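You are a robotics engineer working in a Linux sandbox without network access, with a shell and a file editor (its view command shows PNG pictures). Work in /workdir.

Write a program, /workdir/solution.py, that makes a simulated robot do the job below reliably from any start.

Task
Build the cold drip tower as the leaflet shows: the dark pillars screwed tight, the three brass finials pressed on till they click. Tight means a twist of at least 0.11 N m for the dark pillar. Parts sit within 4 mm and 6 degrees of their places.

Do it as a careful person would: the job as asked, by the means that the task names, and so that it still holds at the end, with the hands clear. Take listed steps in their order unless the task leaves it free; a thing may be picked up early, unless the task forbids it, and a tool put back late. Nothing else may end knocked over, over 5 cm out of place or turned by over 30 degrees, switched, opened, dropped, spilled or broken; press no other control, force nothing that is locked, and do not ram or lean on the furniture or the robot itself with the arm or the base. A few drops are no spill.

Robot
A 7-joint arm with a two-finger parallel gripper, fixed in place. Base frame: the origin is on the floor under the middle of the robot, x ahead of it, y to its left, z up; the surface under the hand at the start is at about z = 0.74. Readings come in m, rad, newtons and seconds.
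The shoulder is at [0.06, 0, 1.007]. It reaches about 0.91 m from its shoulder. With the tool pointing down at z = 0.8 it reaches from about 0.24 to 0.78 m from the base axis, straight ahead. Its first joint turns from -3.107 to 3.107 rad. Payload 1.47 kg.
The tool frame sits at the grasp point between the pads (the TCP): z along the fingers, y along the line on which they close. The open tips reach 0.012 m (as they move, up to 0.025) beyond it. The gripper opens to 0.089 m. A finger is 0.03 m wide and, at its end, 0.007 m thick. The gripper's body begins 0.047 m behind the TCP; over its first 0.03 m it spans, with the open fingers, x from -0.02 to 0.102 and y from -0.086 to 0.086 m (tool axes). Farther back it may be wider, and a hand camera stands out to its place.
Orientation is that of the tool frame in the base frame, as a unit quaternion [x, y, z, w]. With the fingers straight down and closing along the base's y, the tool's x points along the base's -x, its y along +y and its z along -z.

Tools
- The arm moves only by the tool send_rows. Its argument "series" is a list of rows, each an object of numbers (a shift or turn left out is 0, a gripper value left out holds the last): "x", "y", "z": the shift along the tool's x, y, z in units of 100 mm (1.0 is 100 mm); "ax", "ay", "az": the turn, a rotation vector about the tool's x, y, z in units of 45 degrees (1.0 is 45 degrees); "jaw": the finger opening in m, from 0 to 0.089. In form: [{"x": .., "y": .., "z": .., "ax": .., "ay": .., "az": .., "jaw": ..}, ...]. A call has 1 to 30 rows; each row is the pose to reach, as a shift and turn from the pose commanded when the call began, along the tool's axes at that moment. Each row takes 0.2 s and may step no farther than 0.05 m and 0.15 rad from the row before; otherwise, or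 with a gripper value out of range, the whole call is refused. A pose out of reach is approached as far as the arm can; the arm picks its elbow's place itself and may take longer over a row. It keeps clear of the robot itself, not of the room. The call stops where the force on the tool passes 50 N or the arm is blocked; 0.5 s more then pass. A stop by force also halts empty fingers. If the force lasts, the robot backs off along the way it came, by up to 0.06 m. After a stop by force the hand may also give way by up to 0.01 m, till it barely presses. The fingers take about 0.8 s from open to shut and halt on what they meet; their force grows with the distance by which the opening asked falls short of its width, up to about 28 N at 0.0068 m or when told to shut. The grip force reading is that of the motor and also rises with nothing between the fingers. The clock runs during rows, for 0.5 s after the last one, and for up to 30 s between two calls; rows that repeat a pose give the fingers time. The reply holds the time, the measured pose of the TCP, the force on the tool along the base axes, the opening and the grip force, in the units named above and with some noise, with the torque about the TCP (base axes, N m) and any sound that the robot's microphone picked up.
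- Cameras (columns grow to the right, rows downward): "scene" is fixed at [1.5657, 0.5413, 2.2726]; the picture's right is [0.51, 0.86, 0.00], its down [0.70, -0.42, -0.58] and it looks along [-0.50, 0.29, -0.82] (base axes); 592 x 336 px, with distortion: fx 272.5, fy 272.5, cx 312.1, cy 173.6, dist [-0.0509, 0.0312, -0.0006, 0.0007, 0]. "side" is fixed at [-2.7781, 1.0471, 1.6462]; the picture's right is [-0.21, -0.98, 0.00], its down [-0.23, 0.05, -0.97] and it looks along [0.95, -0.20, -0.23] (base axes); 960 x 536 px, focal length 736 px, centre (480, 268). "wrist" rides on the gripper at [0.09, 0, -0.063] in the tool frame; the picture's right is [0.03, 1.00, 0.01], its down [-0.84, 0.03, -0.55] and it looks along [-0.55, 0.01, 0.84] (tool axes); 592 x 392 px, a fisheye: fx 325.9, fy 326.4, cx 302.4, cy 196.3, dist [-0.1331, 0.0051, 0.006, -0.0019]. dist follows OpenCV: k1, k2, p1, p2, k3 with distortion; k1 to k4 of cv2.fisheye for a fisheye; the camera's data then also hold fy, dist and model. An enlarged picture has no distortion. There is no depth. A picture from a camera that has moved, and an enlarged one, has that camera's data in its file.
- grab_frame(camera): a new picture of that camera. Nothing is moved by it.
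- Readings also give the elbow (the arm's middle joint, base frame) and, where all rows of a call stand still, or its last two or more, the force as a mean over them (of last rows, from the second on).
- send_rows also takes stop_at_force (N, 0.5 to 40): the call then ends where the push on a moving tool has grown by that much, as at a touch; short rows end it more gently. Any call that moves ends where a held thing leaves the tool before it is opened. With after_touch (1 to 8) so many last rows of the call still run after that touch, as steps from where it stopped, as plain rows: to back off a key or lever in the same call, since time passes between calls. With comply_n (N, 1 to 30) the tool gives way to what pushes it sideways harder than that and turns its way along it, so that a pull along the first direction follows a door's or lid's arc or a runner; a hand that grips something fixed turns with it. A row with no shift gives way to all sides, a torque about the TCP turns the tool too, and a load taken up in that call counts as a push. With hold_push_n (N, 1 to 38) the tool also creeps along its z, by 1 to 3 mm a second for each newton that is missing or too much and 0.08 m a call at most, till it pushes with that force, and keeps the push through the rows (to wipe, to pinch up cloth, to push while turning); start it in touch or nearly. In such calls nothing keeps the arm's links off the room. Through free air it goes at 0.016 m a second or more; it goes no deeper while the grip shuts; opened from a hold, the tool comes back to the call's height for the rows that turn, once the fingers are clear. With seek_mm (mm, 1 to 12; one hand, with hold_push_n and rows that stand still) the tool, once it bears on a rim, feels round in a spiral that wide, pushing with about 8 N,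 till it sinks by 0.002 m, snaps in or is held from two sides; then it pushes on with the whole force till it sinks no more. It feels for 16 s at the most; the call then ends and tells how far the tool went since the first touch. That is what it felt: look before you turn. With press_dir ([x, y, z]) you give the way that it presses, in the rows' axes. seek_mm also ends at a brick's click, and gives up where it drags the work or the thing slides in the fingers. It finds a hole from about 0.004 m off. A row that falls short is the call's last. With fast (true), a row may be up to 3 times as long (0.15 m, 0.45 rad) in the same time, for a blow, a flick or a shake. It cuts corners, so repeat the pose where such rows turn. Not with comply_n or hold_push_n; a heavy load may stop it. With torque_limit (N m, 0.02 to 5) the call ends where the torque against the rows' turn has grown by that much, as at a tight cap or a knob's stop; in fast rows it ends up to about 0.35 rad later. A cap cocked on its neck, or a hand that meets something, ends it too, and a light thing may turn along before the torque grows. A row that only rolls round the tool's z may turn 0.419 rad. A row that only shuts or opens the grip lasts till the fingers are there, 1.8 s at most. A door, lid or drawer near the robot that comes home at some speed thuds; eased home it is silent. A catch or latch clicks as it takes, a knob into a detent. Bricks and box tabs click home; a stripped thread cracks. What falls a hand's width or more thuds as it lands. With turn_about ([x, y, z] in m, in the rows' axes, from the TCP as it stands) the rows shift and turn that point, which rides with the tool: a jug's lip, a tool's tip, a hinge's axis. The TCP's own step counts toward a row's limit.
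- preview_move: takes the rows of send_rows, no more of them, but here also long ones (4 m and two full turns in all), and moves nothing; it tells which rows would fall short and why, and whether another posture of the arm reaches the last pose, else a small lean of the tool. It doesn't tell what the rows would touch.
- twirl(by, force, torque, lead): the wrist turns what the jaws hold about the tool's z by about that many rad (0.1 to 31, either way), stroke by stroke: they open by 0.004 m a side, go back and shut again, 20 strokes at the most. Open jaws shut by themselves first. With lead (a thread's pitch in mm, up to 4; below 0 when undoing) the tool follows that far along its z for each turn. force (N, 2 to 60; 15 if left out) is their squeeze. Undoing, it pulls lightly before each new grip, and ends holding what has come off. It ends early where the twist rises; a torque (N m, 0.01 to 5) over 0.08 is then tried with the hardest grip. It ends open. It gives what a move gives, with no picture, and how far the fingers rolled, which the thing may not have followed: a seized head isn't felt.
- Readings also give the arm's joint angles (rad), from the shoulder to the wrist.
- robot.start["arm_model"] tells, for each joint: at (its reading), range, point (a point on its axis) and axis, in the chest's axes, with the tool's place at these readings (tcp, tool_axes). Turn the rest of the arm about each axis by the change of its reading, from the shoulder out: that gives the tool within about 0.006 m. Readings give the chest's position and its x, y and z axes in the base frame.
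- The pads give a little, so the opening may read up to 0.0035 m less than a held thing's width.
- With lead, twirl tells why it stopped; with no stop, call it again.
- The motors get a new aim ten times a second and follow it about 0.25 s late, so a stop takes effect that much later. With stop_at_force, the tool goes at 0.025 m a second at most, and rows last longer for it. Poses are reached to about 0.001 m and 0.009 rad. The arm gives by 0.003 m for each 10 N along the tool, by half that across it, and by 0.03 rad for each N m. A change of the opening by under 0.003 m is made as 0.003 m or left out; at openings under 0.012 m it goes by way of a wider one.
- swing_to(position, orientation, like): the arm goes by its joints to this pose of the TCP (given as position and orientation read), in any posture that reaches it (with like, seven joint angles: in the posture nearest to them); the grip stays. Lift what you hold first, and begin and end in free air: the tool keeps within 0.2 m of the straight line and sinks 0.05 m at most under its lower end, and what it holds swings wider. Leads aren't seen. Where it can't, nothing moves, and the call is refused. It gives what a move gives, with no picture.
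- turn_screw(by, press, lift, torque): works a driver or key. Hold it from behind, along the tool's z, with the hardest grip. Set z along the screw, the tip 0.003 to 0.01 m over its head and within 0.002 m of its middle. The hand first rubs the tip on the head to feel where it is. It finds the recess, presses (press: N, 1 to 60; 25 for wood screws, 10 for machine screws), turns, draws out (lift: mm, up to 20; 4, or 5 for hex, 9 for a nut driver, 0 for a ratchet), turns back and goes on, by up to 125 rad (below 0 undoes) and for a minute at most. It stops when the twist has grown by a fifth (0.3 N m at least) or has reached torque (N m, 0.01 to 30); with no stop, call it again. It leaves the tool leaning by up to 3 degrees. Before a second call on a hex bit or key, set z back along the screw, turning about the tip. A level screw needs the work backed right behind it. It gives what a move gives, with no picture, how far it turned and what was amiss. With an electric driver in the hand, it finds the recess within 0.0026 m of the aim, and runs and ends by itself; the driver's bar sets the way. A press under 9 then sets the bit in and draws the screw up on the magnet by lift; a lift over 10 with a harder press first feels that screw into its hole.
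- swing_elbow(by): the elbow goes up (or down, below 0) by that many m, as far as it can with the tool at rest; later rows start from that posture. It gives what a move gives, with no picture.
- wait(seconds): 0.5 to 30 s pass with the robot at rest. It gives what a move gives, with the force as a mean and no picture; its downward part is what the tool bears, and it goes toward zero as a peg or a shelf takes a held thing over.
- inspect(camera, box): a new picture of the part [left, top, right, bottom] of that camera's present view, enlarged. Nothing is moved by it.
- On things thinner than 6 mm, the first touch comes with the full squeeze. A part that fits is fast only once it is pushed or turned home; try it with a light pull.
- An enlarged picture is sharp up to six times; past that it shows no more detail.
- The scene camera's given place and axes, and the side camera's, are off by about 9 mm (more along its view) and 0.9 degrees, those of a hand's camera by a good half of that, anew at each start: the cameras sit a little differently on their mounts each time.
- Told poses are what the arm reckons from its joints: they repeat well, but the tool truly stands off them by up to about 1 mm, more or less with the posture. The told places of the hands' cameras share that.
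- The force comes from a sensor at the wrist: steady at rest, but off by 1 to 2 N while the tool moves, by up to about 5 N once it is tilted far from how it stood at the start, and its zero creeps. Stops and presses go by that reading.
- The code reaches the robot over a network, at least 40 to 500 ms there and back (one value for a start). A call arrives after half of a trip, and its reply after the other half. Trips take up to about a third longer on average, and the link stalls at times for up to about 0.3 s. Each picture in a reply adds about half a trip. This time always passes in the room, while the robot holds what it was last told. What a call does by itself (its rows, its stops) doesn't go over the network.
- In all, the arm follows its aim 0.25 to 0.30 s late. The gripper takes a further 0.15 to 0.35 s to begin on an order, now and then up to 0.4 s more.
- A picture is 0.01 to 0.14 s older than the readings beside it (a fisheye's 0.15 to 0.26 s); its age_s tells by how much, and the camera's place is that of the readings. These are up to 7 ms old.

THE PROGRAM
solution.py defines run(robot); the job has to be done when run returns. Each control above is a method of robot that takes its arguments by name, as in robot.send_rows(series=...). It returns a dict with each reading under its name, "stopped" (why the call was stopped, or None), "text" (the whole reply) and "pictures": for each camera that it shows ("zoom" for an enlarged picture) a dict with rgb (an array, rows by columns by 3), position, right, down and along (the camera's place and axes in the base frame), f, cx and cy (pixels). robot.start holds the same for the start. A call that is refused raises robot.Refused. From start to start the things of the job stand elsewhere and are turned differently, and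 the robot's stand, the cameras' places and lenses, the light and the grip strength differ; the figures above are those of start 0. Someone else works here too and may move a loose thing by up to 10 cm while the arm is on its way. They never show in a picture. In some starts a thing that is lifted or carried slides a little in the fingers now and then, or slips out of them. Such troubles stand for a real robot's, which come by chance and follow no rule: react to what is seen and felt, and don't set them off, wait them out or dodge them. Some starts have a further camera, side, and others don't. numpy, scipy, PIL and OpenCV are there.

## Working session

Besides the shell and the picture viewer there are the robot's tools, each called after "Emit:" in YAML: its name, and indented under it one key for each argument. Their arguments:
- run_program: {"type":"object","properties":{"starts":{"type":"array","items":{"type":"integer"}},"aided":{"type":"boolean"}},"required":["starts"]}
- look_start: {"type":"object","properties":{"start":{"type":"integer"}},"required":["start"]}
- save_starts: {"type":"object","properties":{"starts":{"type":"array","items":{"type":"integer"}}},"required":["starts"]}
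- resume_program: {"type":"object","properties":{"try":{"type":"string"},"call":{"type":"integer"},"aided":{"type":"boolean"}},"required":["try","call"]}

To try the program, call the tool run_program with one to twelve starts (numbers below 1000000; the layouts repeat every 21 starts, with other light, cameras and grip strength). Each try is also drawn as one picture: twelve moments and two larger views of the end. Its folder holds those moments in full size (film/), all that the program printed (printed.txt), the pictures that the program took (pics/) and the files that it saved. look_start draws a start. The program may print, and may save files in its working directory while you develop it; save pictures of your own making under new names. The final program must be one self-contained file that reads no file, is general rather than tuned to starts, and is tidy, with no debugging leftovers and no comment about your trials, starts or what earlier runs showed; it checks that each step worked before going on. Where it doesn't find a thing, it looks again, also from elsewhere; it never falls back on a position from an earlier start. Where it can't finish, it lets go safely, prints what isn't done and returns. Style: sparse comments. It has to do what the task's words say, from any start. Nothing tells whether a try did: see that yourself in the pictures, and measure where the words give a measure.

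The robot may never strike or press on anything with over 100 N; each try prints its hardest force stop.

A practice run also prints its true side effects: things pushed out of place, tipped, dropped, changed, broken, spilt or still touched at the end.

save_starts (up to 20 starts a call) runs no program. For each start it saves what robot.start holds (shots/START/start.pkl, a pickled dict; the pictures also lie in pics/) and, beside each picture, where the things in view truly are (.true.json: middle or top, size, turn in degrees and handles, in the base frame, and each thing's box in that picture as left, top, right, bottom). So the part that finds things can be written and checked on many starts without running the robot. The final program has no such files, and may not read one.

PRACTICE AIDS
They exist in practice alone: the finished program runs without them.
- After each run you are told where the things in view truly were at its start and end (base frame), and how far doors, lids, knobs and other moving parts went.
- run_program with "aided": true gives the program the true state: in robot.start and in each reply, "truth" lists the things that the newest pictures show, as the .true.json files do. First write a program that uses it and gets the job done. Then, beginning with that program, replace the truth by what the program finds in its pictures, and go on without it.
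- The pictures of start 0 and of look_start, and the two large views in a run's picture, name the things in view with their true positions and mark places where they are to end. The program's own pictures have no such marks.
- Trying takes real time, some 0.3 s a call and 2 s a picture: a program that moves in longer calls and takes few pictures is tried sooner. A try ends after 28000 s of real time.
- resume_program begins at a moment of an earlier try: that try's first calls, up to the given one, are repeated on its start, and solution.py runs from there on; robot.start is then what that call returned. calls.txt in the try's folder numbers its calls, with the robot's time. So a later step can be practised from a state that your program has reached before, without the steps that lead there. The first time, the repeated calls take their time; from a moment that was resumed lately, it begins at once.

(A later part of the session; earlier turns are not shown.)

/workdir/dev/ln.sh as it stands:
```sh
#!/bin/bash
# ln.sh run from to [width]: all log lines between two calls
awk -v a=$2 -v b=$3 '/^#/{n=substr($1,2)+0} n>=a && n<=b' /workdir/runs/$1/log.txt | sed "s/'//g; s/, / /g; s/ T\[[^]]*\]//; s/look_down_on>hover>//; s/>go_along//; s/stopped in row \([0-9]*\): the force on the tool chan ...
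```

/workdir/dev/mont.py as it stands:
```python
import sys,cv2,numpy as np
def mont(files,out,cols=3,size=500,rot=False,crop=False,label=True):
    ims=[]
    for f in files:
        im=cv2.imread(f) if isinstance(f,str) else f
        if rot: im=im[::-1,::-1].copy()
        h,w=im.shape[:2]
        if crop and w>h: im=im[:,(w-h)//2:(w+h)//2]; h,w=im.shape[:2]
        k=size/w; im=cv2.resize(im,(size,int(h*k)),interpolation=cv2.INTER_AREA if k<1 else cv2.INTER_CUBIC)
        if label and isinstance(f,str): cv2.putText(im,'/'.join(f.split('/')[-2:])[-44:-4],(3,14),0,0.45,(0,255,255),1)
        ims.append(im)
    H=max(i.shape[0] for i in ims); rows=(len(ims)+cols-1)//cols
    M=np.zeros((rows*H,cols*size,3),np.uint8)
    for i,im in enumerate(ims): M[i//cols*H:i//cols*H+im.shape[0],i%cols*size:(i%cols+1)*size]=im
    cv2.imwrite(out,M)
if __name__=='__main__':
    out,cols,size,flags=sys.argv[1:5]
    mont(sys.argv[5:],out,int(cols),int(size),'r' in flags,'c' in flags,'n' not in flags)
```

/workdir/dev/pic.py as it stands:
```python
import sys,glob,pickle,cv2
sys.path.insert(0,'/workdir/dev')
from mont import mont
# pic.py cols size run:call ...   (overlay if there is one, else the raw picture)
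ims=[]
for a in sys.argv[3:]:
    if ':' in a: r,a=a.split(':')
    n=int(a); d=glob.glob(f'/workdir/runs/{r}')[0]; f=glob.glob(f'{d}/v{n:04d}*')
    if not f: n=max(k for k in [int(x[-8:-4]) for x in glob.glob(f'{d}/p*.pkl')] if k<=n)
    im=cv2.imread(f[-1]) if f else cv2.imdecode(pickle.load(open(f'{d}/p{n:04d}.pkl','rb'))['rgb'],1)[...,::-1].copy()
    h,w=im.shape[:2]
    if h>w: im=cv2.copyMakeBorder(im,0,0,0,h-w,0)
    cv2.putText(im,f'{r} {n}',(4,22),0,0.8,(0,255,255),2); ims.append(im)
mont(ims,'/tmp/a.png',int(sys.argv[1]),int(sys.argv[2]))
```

```bash
cd /workdir; dev/ln.sh 035_start53 215 236 170; python3 dev/pic.py 3 520 035_start53:234 261 274 288 302 412
```

```text
#215 555s fetch>locate>travel>swing swing_to  p[607.0,63.8,930.7] F[-0.3,0.6,0.3] w89.0 q[0.1,0.3,-0.0,1.8,0.1,1.0,-0.2] 
#216 556s fetch>locate>travel 1  p[607.4,62.6,891.9] F[-0.4,-0.3,-0.1] w89.0 q[0.1,0.3,-0.0,1.9,0.1,0.9,-0.2] 
#217 556s fetch>locate>confirm>zoom>rest 1  p[607.0,62.6,891.5] F[-0.5,-0.2,0.1] w89.0 q[0.1,0.3,-0.0,1.9,0.1,0.9,-0.2] 
  confirm 218 shelf (0.98 [597.2,114.9,754.9] moved [-0.6,0.1,-1.2] axis [-0.072,-0.121,0.99])
#219 558s fetch>pick>grasp>hover>travel>swing swing_to  p[579.0,162.7,890.9] F[-0.7,0.2,0.1] w89.0 q[0.3,0.3,-0.0,2.0,0.1,0.8,-0.1] 
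#220 563s fetch>pick>grasp>settle 22 {5} p[578.9,160.0,790.0] F[-0.3,-0.1,0.3] w89.0 q[0.3,0.4,0.0,2.0,0.2,0.6,-0.2] 
#221 565s fetch>pick>grasp>feel 5 {4} p[579.4,161.4,774.1] F[-0.3,-0.3,0.2] w89.0 q[0.3,0.5,0.0,2.0,0.2,0.5,-0.2] 
#222 567s fetch>pick>grasp>grip 2  p[579.4,161.4,774.5] F[-0.5,-0.3,0.4] w70.4 q[0.3,0.5,0.0,2.0,0.2,0.5,-0.2] 
#223 569s fetch>pick>feel 7 {8} p[577.5,158.0,804.6] F[-0.4,-0.3,-1.4] w70.4 q[0.3,0.4,0.0,2.0,0.2,0.6,-0.2] 
#224 572s put>bring>hover>travel 10  p[670.7,51.8,877.2] F[-0.6,0.0,-1.5] w70.4 q[0.1,0.5,-0.1,1.7,0.2,0.9,-0.2] 
#225 576s put>bring>hover>travel 20  p[613.9,-102.3,1006.1] F[-0.1,0.2,0.0] w49.9 q[0.1,0.3,-0.3,1.6,0.1,1.3,0.7] stopped in row 16: the held thing left the tool; the com
  send_rows 225  [-0.1,0.2,0.0] stopped in row 16: the held thing left the tool; the commanded pose is now the measured one
  TROUBLE 225 the round shelf slipped from the fingers
  SLIP 225 shelf h 249 d 8 w 50
#226 577s recover>still_holding>grip 2  p[613.8,-102.4,1006.2] F[-0.2,-0.0,0.1] w0.0 q[0.1,0.3,-0.3,1.6,0.1,1.3,0.7] 
#227 579s recover>release>grip 2  p[613.8,-102.4,1006.1] F[-0.2,-0.1,0.1] w12.2 q[0.1,0.3,-0.3,1.6,0.1,1.3,0.7] 
#228 580s recover>release 4  p[613.8,-102.1,1026.0] F[-0.3,0.0,-0.1] w12.2 q[0.1,0.3,-0.3,1.5,0.1,1.3,0.7] 
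#229 582s recover>check_tower>look_at>go>travel>grip 2  p[613.8,-102.0,1025.8] F[-0.2,-0.1,0.1] w88.3 q[0.1,0.3,-0.3,1.5,0.1,1.3,0.7] 
#230 584s recover>check_tower>look_at>go>travel>swing swing_to  p[584.0,-160.0,977.5] F[-0.3,0.1,0.1] w88.3 q[-0.3,0.3,0.0,1.7,-0.0,1.2,-0.0] 
#231 585s recover>check_tower>frame>rest 1  p[584.1,-159.9,977.4] F[-0.2,0.1,0.1] w88.3 q[-0.3,0.3,0.0,1.7,-0.0,1.2,-0.0] 
#233 586s recover>check_tower>track>measure>zoom>rest 1  p[584.1,-159.9,977.5] F[-0.2,0.1,0.1] w88.3 q[-0.3,0.3,0.0,1.7,-0.0,1.2,-0.0] 
  measure 234 base True 0.58 [566.3,-138.3,735.7] moved [-0.1,-0.0,0.0] axis [0.0,0.0] spin 82.7
#235 588s recover>seek>go>travel>swing swing_to  p[483.1,-243.6,1115.1] F[1.1,0.0,0.9] w88.3 q[-0.5,-0.4,-0.0,2.3,-0.0,0.6,0.0] 
#236 589s recover>seek>frame>rest 1  p[483.1,-243.6,1115.2] F[1.1,-0.1,0.9] w88.3 q[-0.5,-0.4,-0.0,2.3,-0.0,0.6,0.0] 
```

View /tmp/a.png

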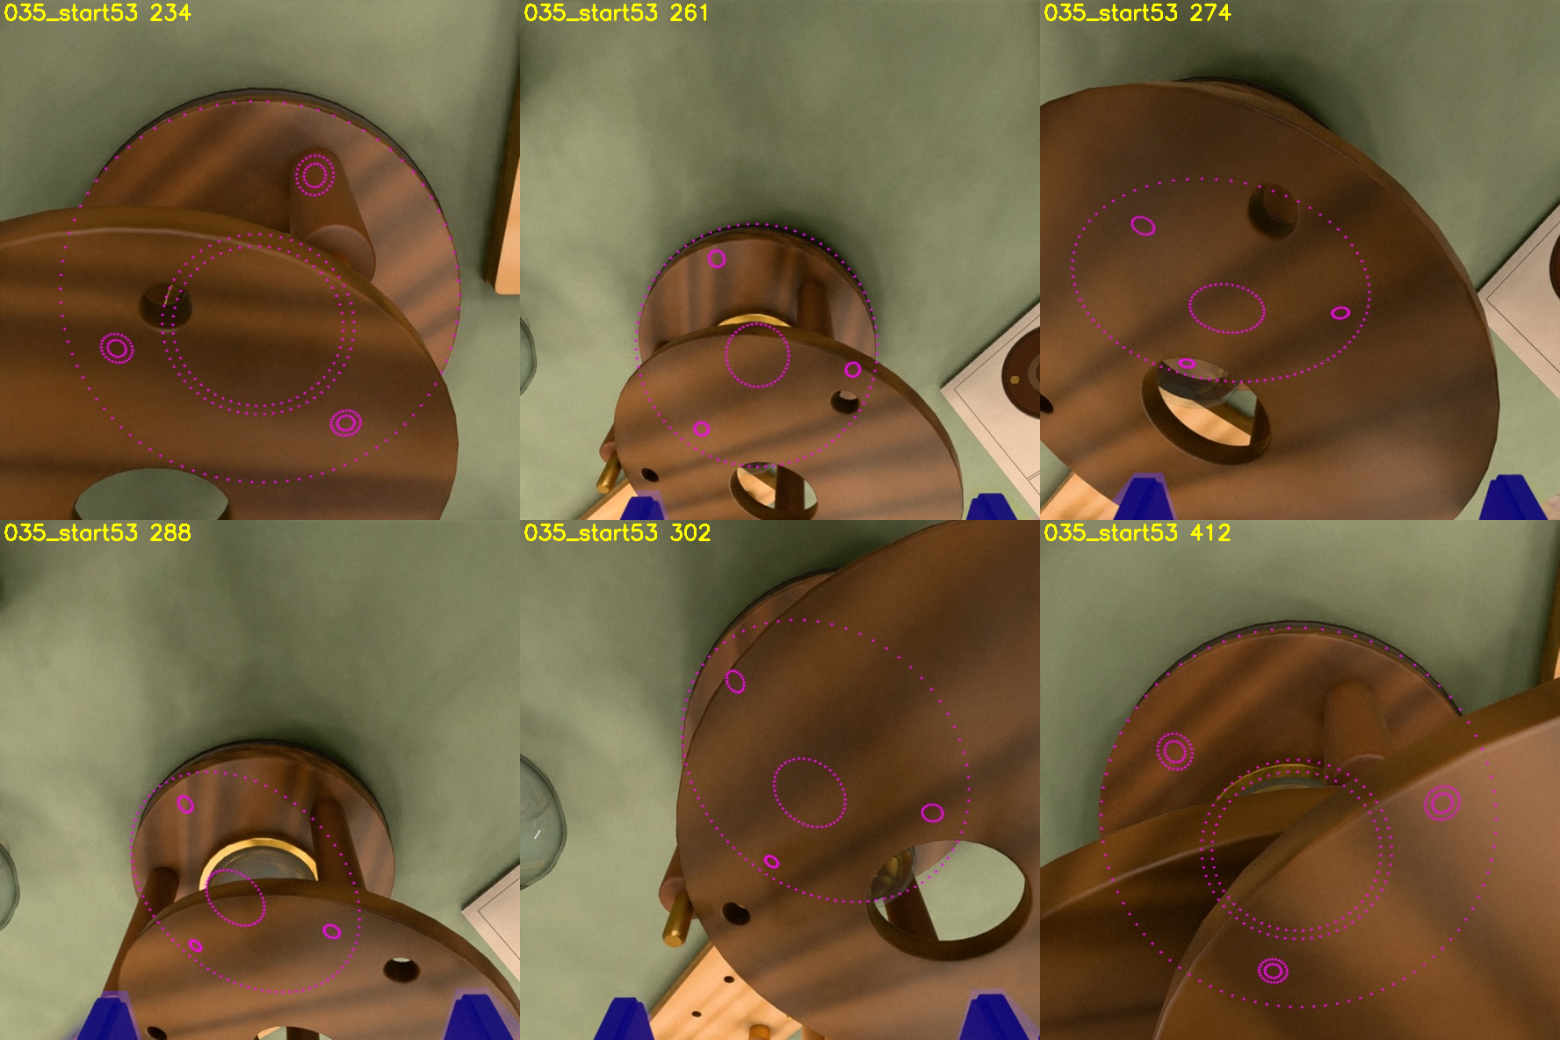

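```bash
cd /workdir && wc -l src/*.py && cat src/60_build.py
```

```text
   123 src/10_geometry.py
   167 src/15_parts.py
   337 src/20_view.py
   112 src/30_arm.py
   260 src/40_hand.py
   392 src/50_eye.py
   492 src/60_build.py
  1883 total
# ---------------------------------------------------------------- building

SPINS = np.arange(36) * np.pi / 18
LEANS = (0, 0.15, -0.15, 0.3, -0.3, 0.45, -0.45, 0.6, 0.8, 1.0, 1.25)
TIGHT = 0.15


@dataclass(eq=False)
class Seat:
    """Where a part belongs: on these parts of the tower, with its foot at this height of the first."""
    kind: Kind
    on: list
    height: float
    hole: int = None

    def target(self):
        first = self.on[0]
        if self.hole is not None:
            return Part(self.kind, first.size, first.pillar_places(self.height)[self.hole])
        studs = np.array([part.top for part in self.on])
        middle = studs.mean(0)
        spin = np.angle(np.exp(3j * bearing(studs - middle)).sum()) / 3
        return Part(self.kind, first.size, at_height(middle, first.at(self.height)[2]), turn(spin * UP))

    def holds(self, part):
        off = part.middle - self.target().middle
        return norm(off[:2]) < 3.5 * MM and abs(off[2]) < (3 + self.kind.proud) * MM and part.tilt < 0.08


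def pose_for(part, held, spin=0.0):
    """The pose of the tool that has the held part where this one is."""
    axes = part.axes @ turn(spin * UP) @ held.axes.T
    return part.foot - axes @ held.foot, axes


def level_spins(part, held):
    """The spins about the part's axis at which the fingers close on a level line."""
    if not part.lying or abs(held.axis[1]) > 0.9:
        return SPINS
    return bearing(np.cross(part.axis, UP) @ part.axes) - bearing(held.axes[1]) + np.array([0, np.pi])


def grips(part):
    """Ways to hold the part as it lies, the best first: their costs, the part in the tool frame, and its width."""
    shelf, found = part.kind is SHELF, []
    tilts = (part.tilt, -part.tilt) if part.lying and not shelf else (np.pi * round(part.tilt / np.pi),)
    points = np.array([(x, 0, -depth) for x in np.arange(-12.5, 13, 2.5) * (not shelf) for depth in range(4, 15)]) * MM
    corners = np.array([-EX, EX]) * 15 * MM - points[:, None]
    for (rank, (width, height, floor)), lean, tilt in itertools.product(enumerate(part.kind.holds), LEANS, tilts):
        width, pitch = width * part.size, wrap(lean + tilt)
        axes = tool_axes(0.0, pitch).T
        past_floor = (floor - height) * part.size - (corners @ axes[:, 2]).min(1)
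        past_bottom = part.bottom + 1.5 * MM - part.at(height)[2] - (corners @ tool_axes(0.0, lean)[2]).min(1)
        excess = np.maximum(np.maximum(past_floor, past_bottom), 0)
        flaws = (0.03 * points[:, 2] + 0.04 * np.abs(points[:, 0]) + 0.3 * excess) / MM
        cost = 0.8 * rank + 3 * abs(lean) + 0.3 * (lean < 0) + 2 * max(-pitch - 0.45, 0) + 0.3 * flaws.min()
        for side in (-1, 1) if shelf else (0,):
            point = points[flaws.argmin()] + [0, side * (part.radius - width / 2), fingertip(width)]
            found.append((cost, part.placed(point - height * part.size * axes[:, 2], axes), width))
    if part.kind is FINIAL and part.lying:
        length = FINIAL.height * part.size
        found.append((4, part.pointed((fingertip(length) - part.radius + 3 * MM) * UP, EY), length))
    return sorted(found, key=lambda grip: grip[0])


class Builder:
    def __init__(self, robot):
        self.robot, self.room = robot, Room()
        self.hand = Hand(robot, self.room)
        self.eye = Eye(self.hand)
        self.origin = None         # the held part as it lay
        self.missing = None        # a part that is no longer where it was
        self.goal = self.hand.aim  # the pose that the hand last made for
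        self.failed = []           # the goals at which the present step went wrong
        self.rolled = 0.0          # how far the present pillar is screwed in

    def best_pose(self, part, held, width, spins, rise):
        """The cost and pose of the tool that suit best to hold the part in its place, or None."""
        hand, others, options = self.hand, self.room.cylinders(without=part), []
        opened = hand_balls(width + 0.011 * (width > 0))
        balls, poses = np.vstack([opened, hand_balls(width)]), [pose_for(part, held, spin) for spin in spins]
        leans = np.array([angle_between(pose[1][:, 2], -UP) for pose in poses])
        for pose, lean in zip(poses, leans - leans.min()):
            if clearance(carried(balls, pose), others) > -MM:
                room = np.array([clearance(carried(balls, shifted(pose, lift * UP)), others[1:]) for lift in (0, 0.015)])
                doubt = sum(np.exp(-norm(place - pose[0]) / 0.02) * (axes[:, 1] @ pose[1][:, 1]) ** 8 for place, axes in self.failed)
                options.append((0.15 * hand.arm.attitude(pose)[0] ** 2 + np.exp(-room / (6 * MM)).sum() + 3 * lean + doubt, pose))
        for cost, pose in sorted(options, key=lambda option: option[0]):
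            passing = np.vstack([carried(opened, shifted(pose, lift * UP)) for lift in np.arange(0, 0.15, 0.01)])
            hindered = clearance(passing, others) < -MM or part.kind is not SHELF and clearance(passing, part.cylinders()) < -2 * MM
            joints = None if hindered else hand.posture(pose, others)
            approaches = hand.approaches(shifted(pose, rise * UP), joints, np.vstack([balls, held.balls()]), others)
            if joints is not None and next(approaches, None) is not None:
                return cost + abs(joints[2]), pose
        return None

    def seat_pose(self, target, held, width):
        spins = THIRDS if target.kind is SHELF else level_spins(target, held)
        return self.best_pose(target, held, width, spins, target.entry + 0.025)

    def plan_grip(self, part, target=None):
        """The best pose of the tool and width to take the part such that it can be brought to the target, or None."""
        least, best = np.inf, None
        for cost, held, width in grips(part):
            spins = SPINS if part.kind is SHELF else level_spins(part, held)
            taking = cost < least and self.best_pose(part, held, width, spins, 0.05)
            putting = taking and (self.seat_pose(target, part.seen_from(taking[1]), width) if target else taking)
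            if putting and cost + taking[0] + putting[0] < least:
                least, best = cost + taking[0] + putting[0], (taking[1], width)
        return best

    def hover(self, pose, least, opening=None):
        """Goes to the lowest free pose at least so far above this one, or else as high as the arm reaches."""
        self.goal, seed = pose, self.hand.posture(pose, self.room.cylinders())
        for rise in np.r_[least + np.arange(0, 0.3, 0.01), np.arange(least, 0, -0.01)]:
            if self.hand.fits(shifted(pose, rise * UP), opening, seed):
                return self.hand.travel(shifted(pose, rise * UP), opening, seed)
        raise Trouble("there is no room for the hand")

    def look_down_on(self, part, pose):
        self.hover(pose, part.top[2] - pose[0][2] + (0.13 if part.kind is SHELF else 0.07), OPEN)

    def locate(self, part, target):
        """Goes over a loose part for this target and sees just where it lies."""
        doubted = self.failed and norm(self.failed[-1][0] - part.middle) < 0.06
        for _ in range(4):
            plan = not doubted and (self.plan_grip(part, target) or self.plan_grip(part))
            if plan:
                self.look_down_on(part, plan[0])
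            confirmed = plan and self.eye.confirm(part)
            seen = confirmed or self.eye.examine(part)
            if not seen:
                self.disown(part)
                raise Trouble(f"there is no {part.kind.name} where one seemed to be")
            moved = norm(seen.foot - part.foot)
            part.update(seen)
            if moved < 6 * MM or not confirmed:
                break

    def disown(self, part):
        self.room.loose.remove(part)
        self.eye.rejected.append(part)
        self.missing = part

    def grasp(self, part, pose, width):
        """Closes the fingers on the part; gives the way back out."""
        hand, balls = self.hand, part.balls()
        above = part.axis if part.tilt < 0.3 or part.kind is SHELF else UP
        rise = ((balls[:, :3] - pose[0]) @ above + balls[:, 3]).max() + fingertip(width) + 7 * MM
        roomy = clearance(carried(hand_balls(width + 0.016), pose), self.room.cylinders(without=part)[1:]) > 2 * MM
        self.hover(pose, np.clip(hand.aim[0][2] - pose[0][2], rise, rise + 0.12), width + (0.016 if roomy else 0.009))
        hand.settle(shifted(pose, rise * above))
        if hand.feel(-rise * above) and (hand.pose[0] - pose[0]) @ above > 2.5 * MM:
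            raise Trouble(f"a finger met something on the way to the {part.kind.name}")
        hand.grip(0)
        if not -5 * MM < hand.opening - width < 2 * MM:
            hand.grip(max(width, hand.opening) + 0.016)
            raise Trouble(f"the fingers did not close on the {part.kind.name}")
        hand.clamp = hand.opening
        return above

    def pick(self, part, target, aside=False):
        """Lifts the part; where that grip will not bring it to the target, it is laid down elsewhere."""
        hand, direct = self.hand, not aside and self.plan_grip(part, target)
        plan = direct or self.plan_grip(part)
        if not plan:
            self.draw_out(part)
            raise Trouble(f"the {part.kind.name} cannot be gripped where it is")
        above = self.grasp(part, *plan)
        hand.held, self.origin = part.seen_from(plan[0]), part
        self.room.loose.remove(part)
        if hand.feel(0.03 * above, 8, 5 * MM):
            hand.line(plan[0])
            self.room.loose.append(part)
            self.release()
            self.disown(part)
            raise Trouble(f"what looked like the {part.kind.name} does not come up")
        if not direct:
            self.lay_down(self.better_place(target) or part)
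            raise Trouble(f"the {part.kind.name} had to be laid anew")

    def free_spots(self, part):
        """Spots amid the kit with room for the part and for the hand, the best first."""
        room = self.room
        taken = np.vstack([room.cylinders(without=part)[1:]] + [home.cylinders() for home in room.homes if home.kind.rest])
        spots = np.array([at_height((a.middle + b.middle) / 2, room.table) for a, b in itertools.combinations(room.homes, 2)])
        free = gaps(np.c_[spots + 0.02 * UP, np.full(len(spots), max(part.radius, norm(part.top - part.middle)))], taken)
        forearms = spots + np.linspace(0, 0.5, 6)[:, None, None] * (self.hand.arm.shoulder - spots)
        merits = 8 * np.minimum(free, 0.05) + 3 * norm((forearms - room.plate.foot)[..., :2]).min(0, initial=0.25)
        merits -= norm(spots - part.middle) + 2 * np.abs(self.hand.arm.reach(spots) - 0.48)
        return [spots[index] for index in np.argsort(-merits) if free[index] > 0.01]

    def overshadowed(self, part):
        """Whether the finished tower would keep the arm from the part, or nearly so."""
        room, base = self.room, self.room.tower[0]
        loose, room.loose = room.loose, [Part(TOWER, base.size, base.foot)]
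        pose, _ = self.plan_grip(part) or (None, None)
        easy = pose and angle_between(pose[1][:, 2], -UP) + abs(self.hand.posture(pose, room.cylinders())[2]) < 0.7
        room.loose = loose
        return not easy

    def plan_stroke(self, part):
        """The pose and the shift with which the shut fingers draw the part into the open, from behind it or on it."""
        hand, others, body, fingers = self.hand, self.room.cylinders(without=part), part.balls(), hand_balls(0)
        lengths, ways = (0, 0.01, 0.03, 0.05), []
        for way in (unit(at_height(spot - part.middle, 0)) for spot in self.free_spots(part)):
            now, *later = (clearance(body + np.r_[length * way, 0], others[1:]) for length in lengths)
            if min(later) > min(now, 0) - 3 * MM and all(way @ other < 0.95 for other in ways):
                ways.append(way)
        for share, lean, way in itertools.product((1, 0.6, 0.3, 0), (0, 0.3, -0.3, 0.6, 0.9), ways[:5]):
            point = part.middle - share * (((part.middle - body[:, :3]) @ way + body[:, 3]).max() + 0.018) * way
            under = body[norm((body[:, :3] - point)[:, :2]) < body[:, 3] + 8 * MM]
            point[2] = (under[:, 2] + under[:, 3]).max(initial=max(part.bottom, self.room.table)) + 0.015 * abs(lean) + 2 * MM
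            tools = sorted((tool_axes(spin, lean) for spin in SPINS[::2]), key=lambda axes: -abs(axes[:, 1] @ way))
            for pose in ((point - fingertip(0) * axes[:, 2], axes) for axes in tools):
                stroke = [shifted(pose, length * way) for length in lengths]
                clear = all(clearance(carried(fingers, step), others) > 0 for step in stroke)
                joints = hand.posture(pose, others) if clear else None
                if (joints is not None and hand.posture(stroke[-1], others, joints) is not None
                        and next(hand.approaches(pose, joints, fingers, others), None) is not None):
                    return pose, lengths[-1] * way
        return None

    def draw_out(self, part):
        if stroke := self.plan_stroke(part):
            hand, (pose, shift) = self.hand, stroke
            self.hover(pose, 0.02, 0)
            hand.feel(pose[0] - hand.aim[0] - 5 * MM * UP, 2, 2 * MM)
            hand.feel(shift, 8)
            part.foot = part.foot + 0.6 * at_height(hand.pose[0] - pose[0], 0)
            hand.line(shifted(hand.aim, 0.02 * UP), 0.01)

    def better_place(self, target):
        """The held part as it can be laid on a free spot for another grip that brings it to the target, or None."""
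        hand, part = self.hand, self.origin
        axes = [UP] * (part.kind not in (DARK, PALE, CUP))
        axes += list(np.sin(part.kind.on_side) * spokes(8) + np.cos(part.kind.on_side) * UP) * (part.kind is not SHELF)
        for axis, spot in itertools.product(axes, self.free_spots(part)[:4]):
            laid = part.resting(spot, axis)
            if self.seat_pose(laid, hand.held, hand.clamp) and not self.overshadowed(laid) and self.plan_grip(laid, target):
                return laid
        return None

    def lay_down(self, part):
        self.bring(part)
        self.lower(part)
        self.room.loose.insert(0, part.placed(part.foot, self.hand.load[0].axes))
        self.release()

    def bring(self, target):
        """Carries the held part over its place and sees how it sits in the fingers by now."""
        plan = self.seat_pose(target, self.hand.held, self.hand.clamp)
        if not plan:
            raise Trouble(f"the place of the {target.kind.name} is out of reach")
        self.hover(plan[1], target.entry + 0.04)
        self.eye.measure_held()

    def aligned(self, target):
        """The pose next to the present one that has the held part at the target."""
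        now = self.hand.load[0]
        spin = bearing(turn_onto(now.axis, target.axis) @ now.axes[:, 0] @ target.axes)
        return pose_for(target, self.hand.held, spin - wrap(spin, THIRDS[1]) * (target.kind is SHELF))

    def lower(self, target):
        """Lowers the held part until it is felt to sit; where it lands on a rim, it is tried a little aside."""
        hand, entry, seated = self.hand, target.entry, target.kind.proud * target.size + 2 * MM
        for offset in np.vstack([np.zeros(3), 1.2 * MM * spokes(4), 2.4 * MM * spokes(7), 3.7 * MM * spokes(10)]):
            pose = self.aligned(target)
            hand.settle(shifted(pose, offset + (entry + 4 * MM) * UP), hand.held.foot)
            start = hand.aim
            for force in (4, 8, 14, 20):
                touched = hand.feel((pose[0][2] - hand.pose[0][2] - (5 + 0.4 * force) * MM) * UP, force, 2 * MM)
                short = hand.pose[0][2] - pose[0][2]
                if touched and (short < seated or force > 4 and short < min(seated + 3 * MM, entry - 3 * MM)):
                    return
                if short > entry - 2 * MM:
                    break
            self.eye.measure_held()
            if touched and abs(hand.load[0].foot[2] - target.foot[2]) < seated:
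                return
            hand.line(shifted(start, 0.01 * UP), 8 * MM)
            if not touched:
                break
        raise Trouble(f"the {target.kind.name} does not go into its place")

    def release(self):
        hand = self.hand
        hand.held = None
        hand.grip(max(hand.opening, hand.clamp + 0.012))
        hand.line(shifted(hand.aim, 0.02 * UP), 0.01)

    def put(self, seat):
        """Sets the held part into its seat and adds it to the tower; the fingers stay round it."""
        hand, eye, support = self.hand, self.eye, seat.on[0]
        if not seat.holds(hand.load[0]):
            self.bring(seat.target())
            if seat.kind is not SHELF and not eye.track() and not self.failed:
                raise Trouble("the tower is not where it was")
            if support.kind in (TUBE, GLOBE) and (seen := eye.measure(support)) and norm(seen.foot - support.foot) < 3 * MM:
                support.update(seen)
        hand.sounds, self.rolled = "", 0.0
        if not seat.holds(hand.load[0]):
            self.lower(seat.target())
        self.add(hand.load[0], seat)
        hand.held = None

    def add(self, part, seat):
        foot = at_height(part.foot, seat.target().foot[2])
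        self.room.tower.append(part.placed(foot, turn_onto(part.axis, UP) @ part.axes))

    def secure(self, seat):
        """Fastens the newest part of the tower as its kind needs, lets go, and checks it."""
        part = self.room.tower[-1]
        if part.kind is DARK:
            self.screw(part)
        self.release()
        if not (self.press(part) if part.kind is FINIAL else self.seen_seated(part, seat)):
            self.room.loose.insert(0, self.room.tower.pop())
            raise Trouble(f"the {part.kind.name} is not in its place")

    def seen_seated(self, part, seat):
        eye = self.eye
        self.look_down_on(part, self.hand.aim)
        for roll in (None, 1.2, -1.2):
            if roll is None or any(eye.go(eye.viewpoint(part.top, 0.22, roll, lean)) for lean in (0, 0.3, 0.6)):
                if (seen := eye.measure(part)) and seat.holds(seen):
                    part.update(seen)
                    return True
        return False

    def screw(self, pillar):
        """Screws a dark pillar in, held from straight above; one that binds early is backed out again."""
        hand, (_, held, width) = self.hand, grips(pillar)[0]
        if abs(hand.opening - width) > 4 * MM or angle_between(hand.pose[1][:, 2], -UP) > 0.025:
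            self.release()
            plan = self.best_pose(pillar, held, width, SPINS, 0.05)
            if not plan:
                raise Trouble("a dark pillar cannot be reached from above")
            self.grasp(pillar.placed(pillar.at(4)), shifted(plan[1], 4 * pillar.size * UP), width)
        for _ in range(3):
            hand.note(self.robot.twirl(by=22, force=15, torque=TIGHT, lead=1.25))
            self.rolled += abs(hand.reading["fingers rolled"])
            if "torque" in str(hand.reading["stopped"]):
                if self.rolled > 8:
                    return
                hand.note(self.robot.twirl(by=-self.rolled - 1, force=25, lead=-1.25))
                self.rolled = 0.0
        self.room.loose.insert(0, self.room.tower.pop())
        raise Trouble("a dark pillar does not come tight")

    def press(self, finial):
        """Presses a finial home with the side of the shut fingers until it is heard to snap."""
        hand, axes = self.hand, tool_axes(0.0, np.pi / 2).T
        under = finial.placed(np.array([-15, 0, 12]) * MM - FINIAL.height * finial.size * axes[:, 2], axes)
        plan = self.best_pose(finial, under, 0, SPINS, 0.02)
        if not plan:
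            raise Trouble("a finial cannot be reached to press it")
        self.hover(plan[1], 0.025, 0)
        hand.grip(0)
        hand.settle(shifted(plan[1], 8 * MM * UP))
        touched = hand.feel(-16 * MM * UP, step=2 * MM)
        for force in (12, 20, 28, 38, 38):
            if touched and not hand.snapped:
                hand.follow([hand.aim] * 6, hold_push_n=force, press_dir=(-UP @ hand.aim[1]).tolist())
        hand.line(shifted(hand.aim, 0.04 * UP), 8 * MM)
        hand.aim = hand.pose
        if touched and not hand.snapped:
            raise Trouble("a finial does not click")
        return touched

    def check_studs(self, seat):
        """Measures the pillars that are to carry a shelf, looking in between two of them."""
        eye, target = self.eye, seat.target()
        roll = wrap(bearing(target.axes[:, 0]) + np.pi - self.hand.arm.azimuth(target.foot), THIRDS[1])
        if any(eye.go(eye.viewpoint(target.foot, 0.23, roll, lean)) for lean in (0, 0.2, 0.4)):
            for pillar in seat.on:
                seen = eye.measure(pillar, tilt=0.015 if pillar.kind is PALE else 0.002)
                if seen and seen.score > 0.7:
                    pillar.update(seen)

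    def still_holding(self):
        hand = self.hand
        if hand.held:
            hand.clamp = 0
            hand.grip(0)
            hand.clamp = hand.opening
            if hand.opening < 4 * MM:
                self.missing, hand.held = hand.load[0], None
        return bool(hand.held)

    def recover(self, seat):
        """After a trouble: looks at the tower and for what is missing; a held part is laid down now and then."""
        if self.still_holding():
            self.eye.measure_held()
            if seat.holds(self.hand.load[0]):
                return
            if self.origin.kind is not seat.kind or len(self.failed) % 3 == 0:
                self.lay_down(self.better_place(seat.target()) or self.origin)
        else:
            self.release()
        self.eye.check_tower()
        if self.missing:
            self.eye.seek(self.missing)
            self.missing = None

    def clear_the_way(self, urgent):
        """Moves a part aside that would come to be out of reach behind the tower."""
        for part in self.room.loose:
            if part.kind in (FINIAL, GLOBE, COVER) and self.overshadowed(part) and (urgent or self.plan_grip(part)):
                target = Part(part.kind, part.size, self.room.tower[0].at(290))
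                self.locate(part, target)
                self.pick(part, target, aside=True)

    def fetch(self, seat):
        """Takes a part for the seat into the fingers, unless it is found sitting there."""
        if seat.kind in (DARK, PALE) and seat.hole == 0 and len(self.failed) < 5:
            self.clear_the_way(urgent=seat.kind is PALE)
        if seat.kind is SHELF:
            self.check_studs(seat)
        if self.failed:
            self.room.loose = sorted(self.room.loose, key=lambda part: part.kind is seat.kind and not self.plan_grip(part))
        part = self.eye.find(seat.kind)
        self.locate(part, seat.target())
        if seat.holds(part):
            self.room.loose.remove(part)
            self.add(part, seat)
        else:
            self.pick(part, seat.target())

    def install(self, seat):
        step, self.failed, self.hand.sounds = len(self.room.tower), [], ""
        while True:
            try:
                if self.failed:
                    self.recover(seat)
                if len(self.room.tower) == step and not self.hand.held:
                    self.fetch(seat)
                if self.hand.held:
                    self.put(seat)
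                return self.secure(seat)
            except (Trouble, self.robot.Refused) as trouble:
                self.failed.append(self.goal)
                if len(self.failed) > 13:
                    del self.room.tower[step:]
                    raise Stuck(trouble) from trouble

    def seats(self):
        """The steps of the leaflet that are still to do."""
        def placed(kind):
            return [part for part in self.room.tower if part.kind is kind]

        steps = [(DARK, placed(BASE), 18, hole) for hole in range(3)]
        steps += [(CARAFE, placed(BASE), 28), (SHELF, placed(DARK), 118),
                  (TUBE, placed(SHELF)[:1], -2), (BASKET, placed(TUBE), 25)]
        steps += [(PALE, placed(SHELF)[:1], 10, hole) for hole in range(3)] + [(SHELF, placed(PALE), 130)]
        steps += [(FINIAL, placed(SHELF)[1:], 10, hole) for hole in range(3)]
        steps += [(CUP, placed(SHELF)[1:], -24), (GLOBE, placed(CUP), 37), (COVER, placed(GLOBE), 95)]
        return [Seat(*step) for step in steps[len(self.room.tower[1:]):]]

    def build(self):
        for _ in range(3):
            with contextlib.suppress(Trouble):
                self.eye.survey()
                break
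        else:
            raise Stuck("the base is not seen well enough")
        while seats := self.seats():
            self.install(seats[0])

    def stand_clear(self):
        """Sets down whatever is still held and takes the hand away."""
        hand, regardless = self.hand, contextlib.suppress(Trouble, self.robot.Refused)
        with regardless:
            if self.still_holding():
                self.lay_down(self.origin)
        with regardless:
            if self.still_holding():
                hand.feel((self.room.table - hand.pose[0][2]) * UP)
                self.release()
        with regardless:
            azimuth = hand.arm.azimuth(hand.pose[0]) + 0.5
            self.hover((hand.arm.place(azimuth, 0.45, self.room.table), tool_axes(azimuth)), 0.45, OPEN)


def run(robot):
    builder = Builder(robot)
    try:
        builder.build()
        print("The tower is built.")
    except Stuck as reason:
        print(f"Stopped: {reason}. Not done: {', '.join(seat.kind.name for seat in builder.seats())}.")
    builder.stand_clear()
```

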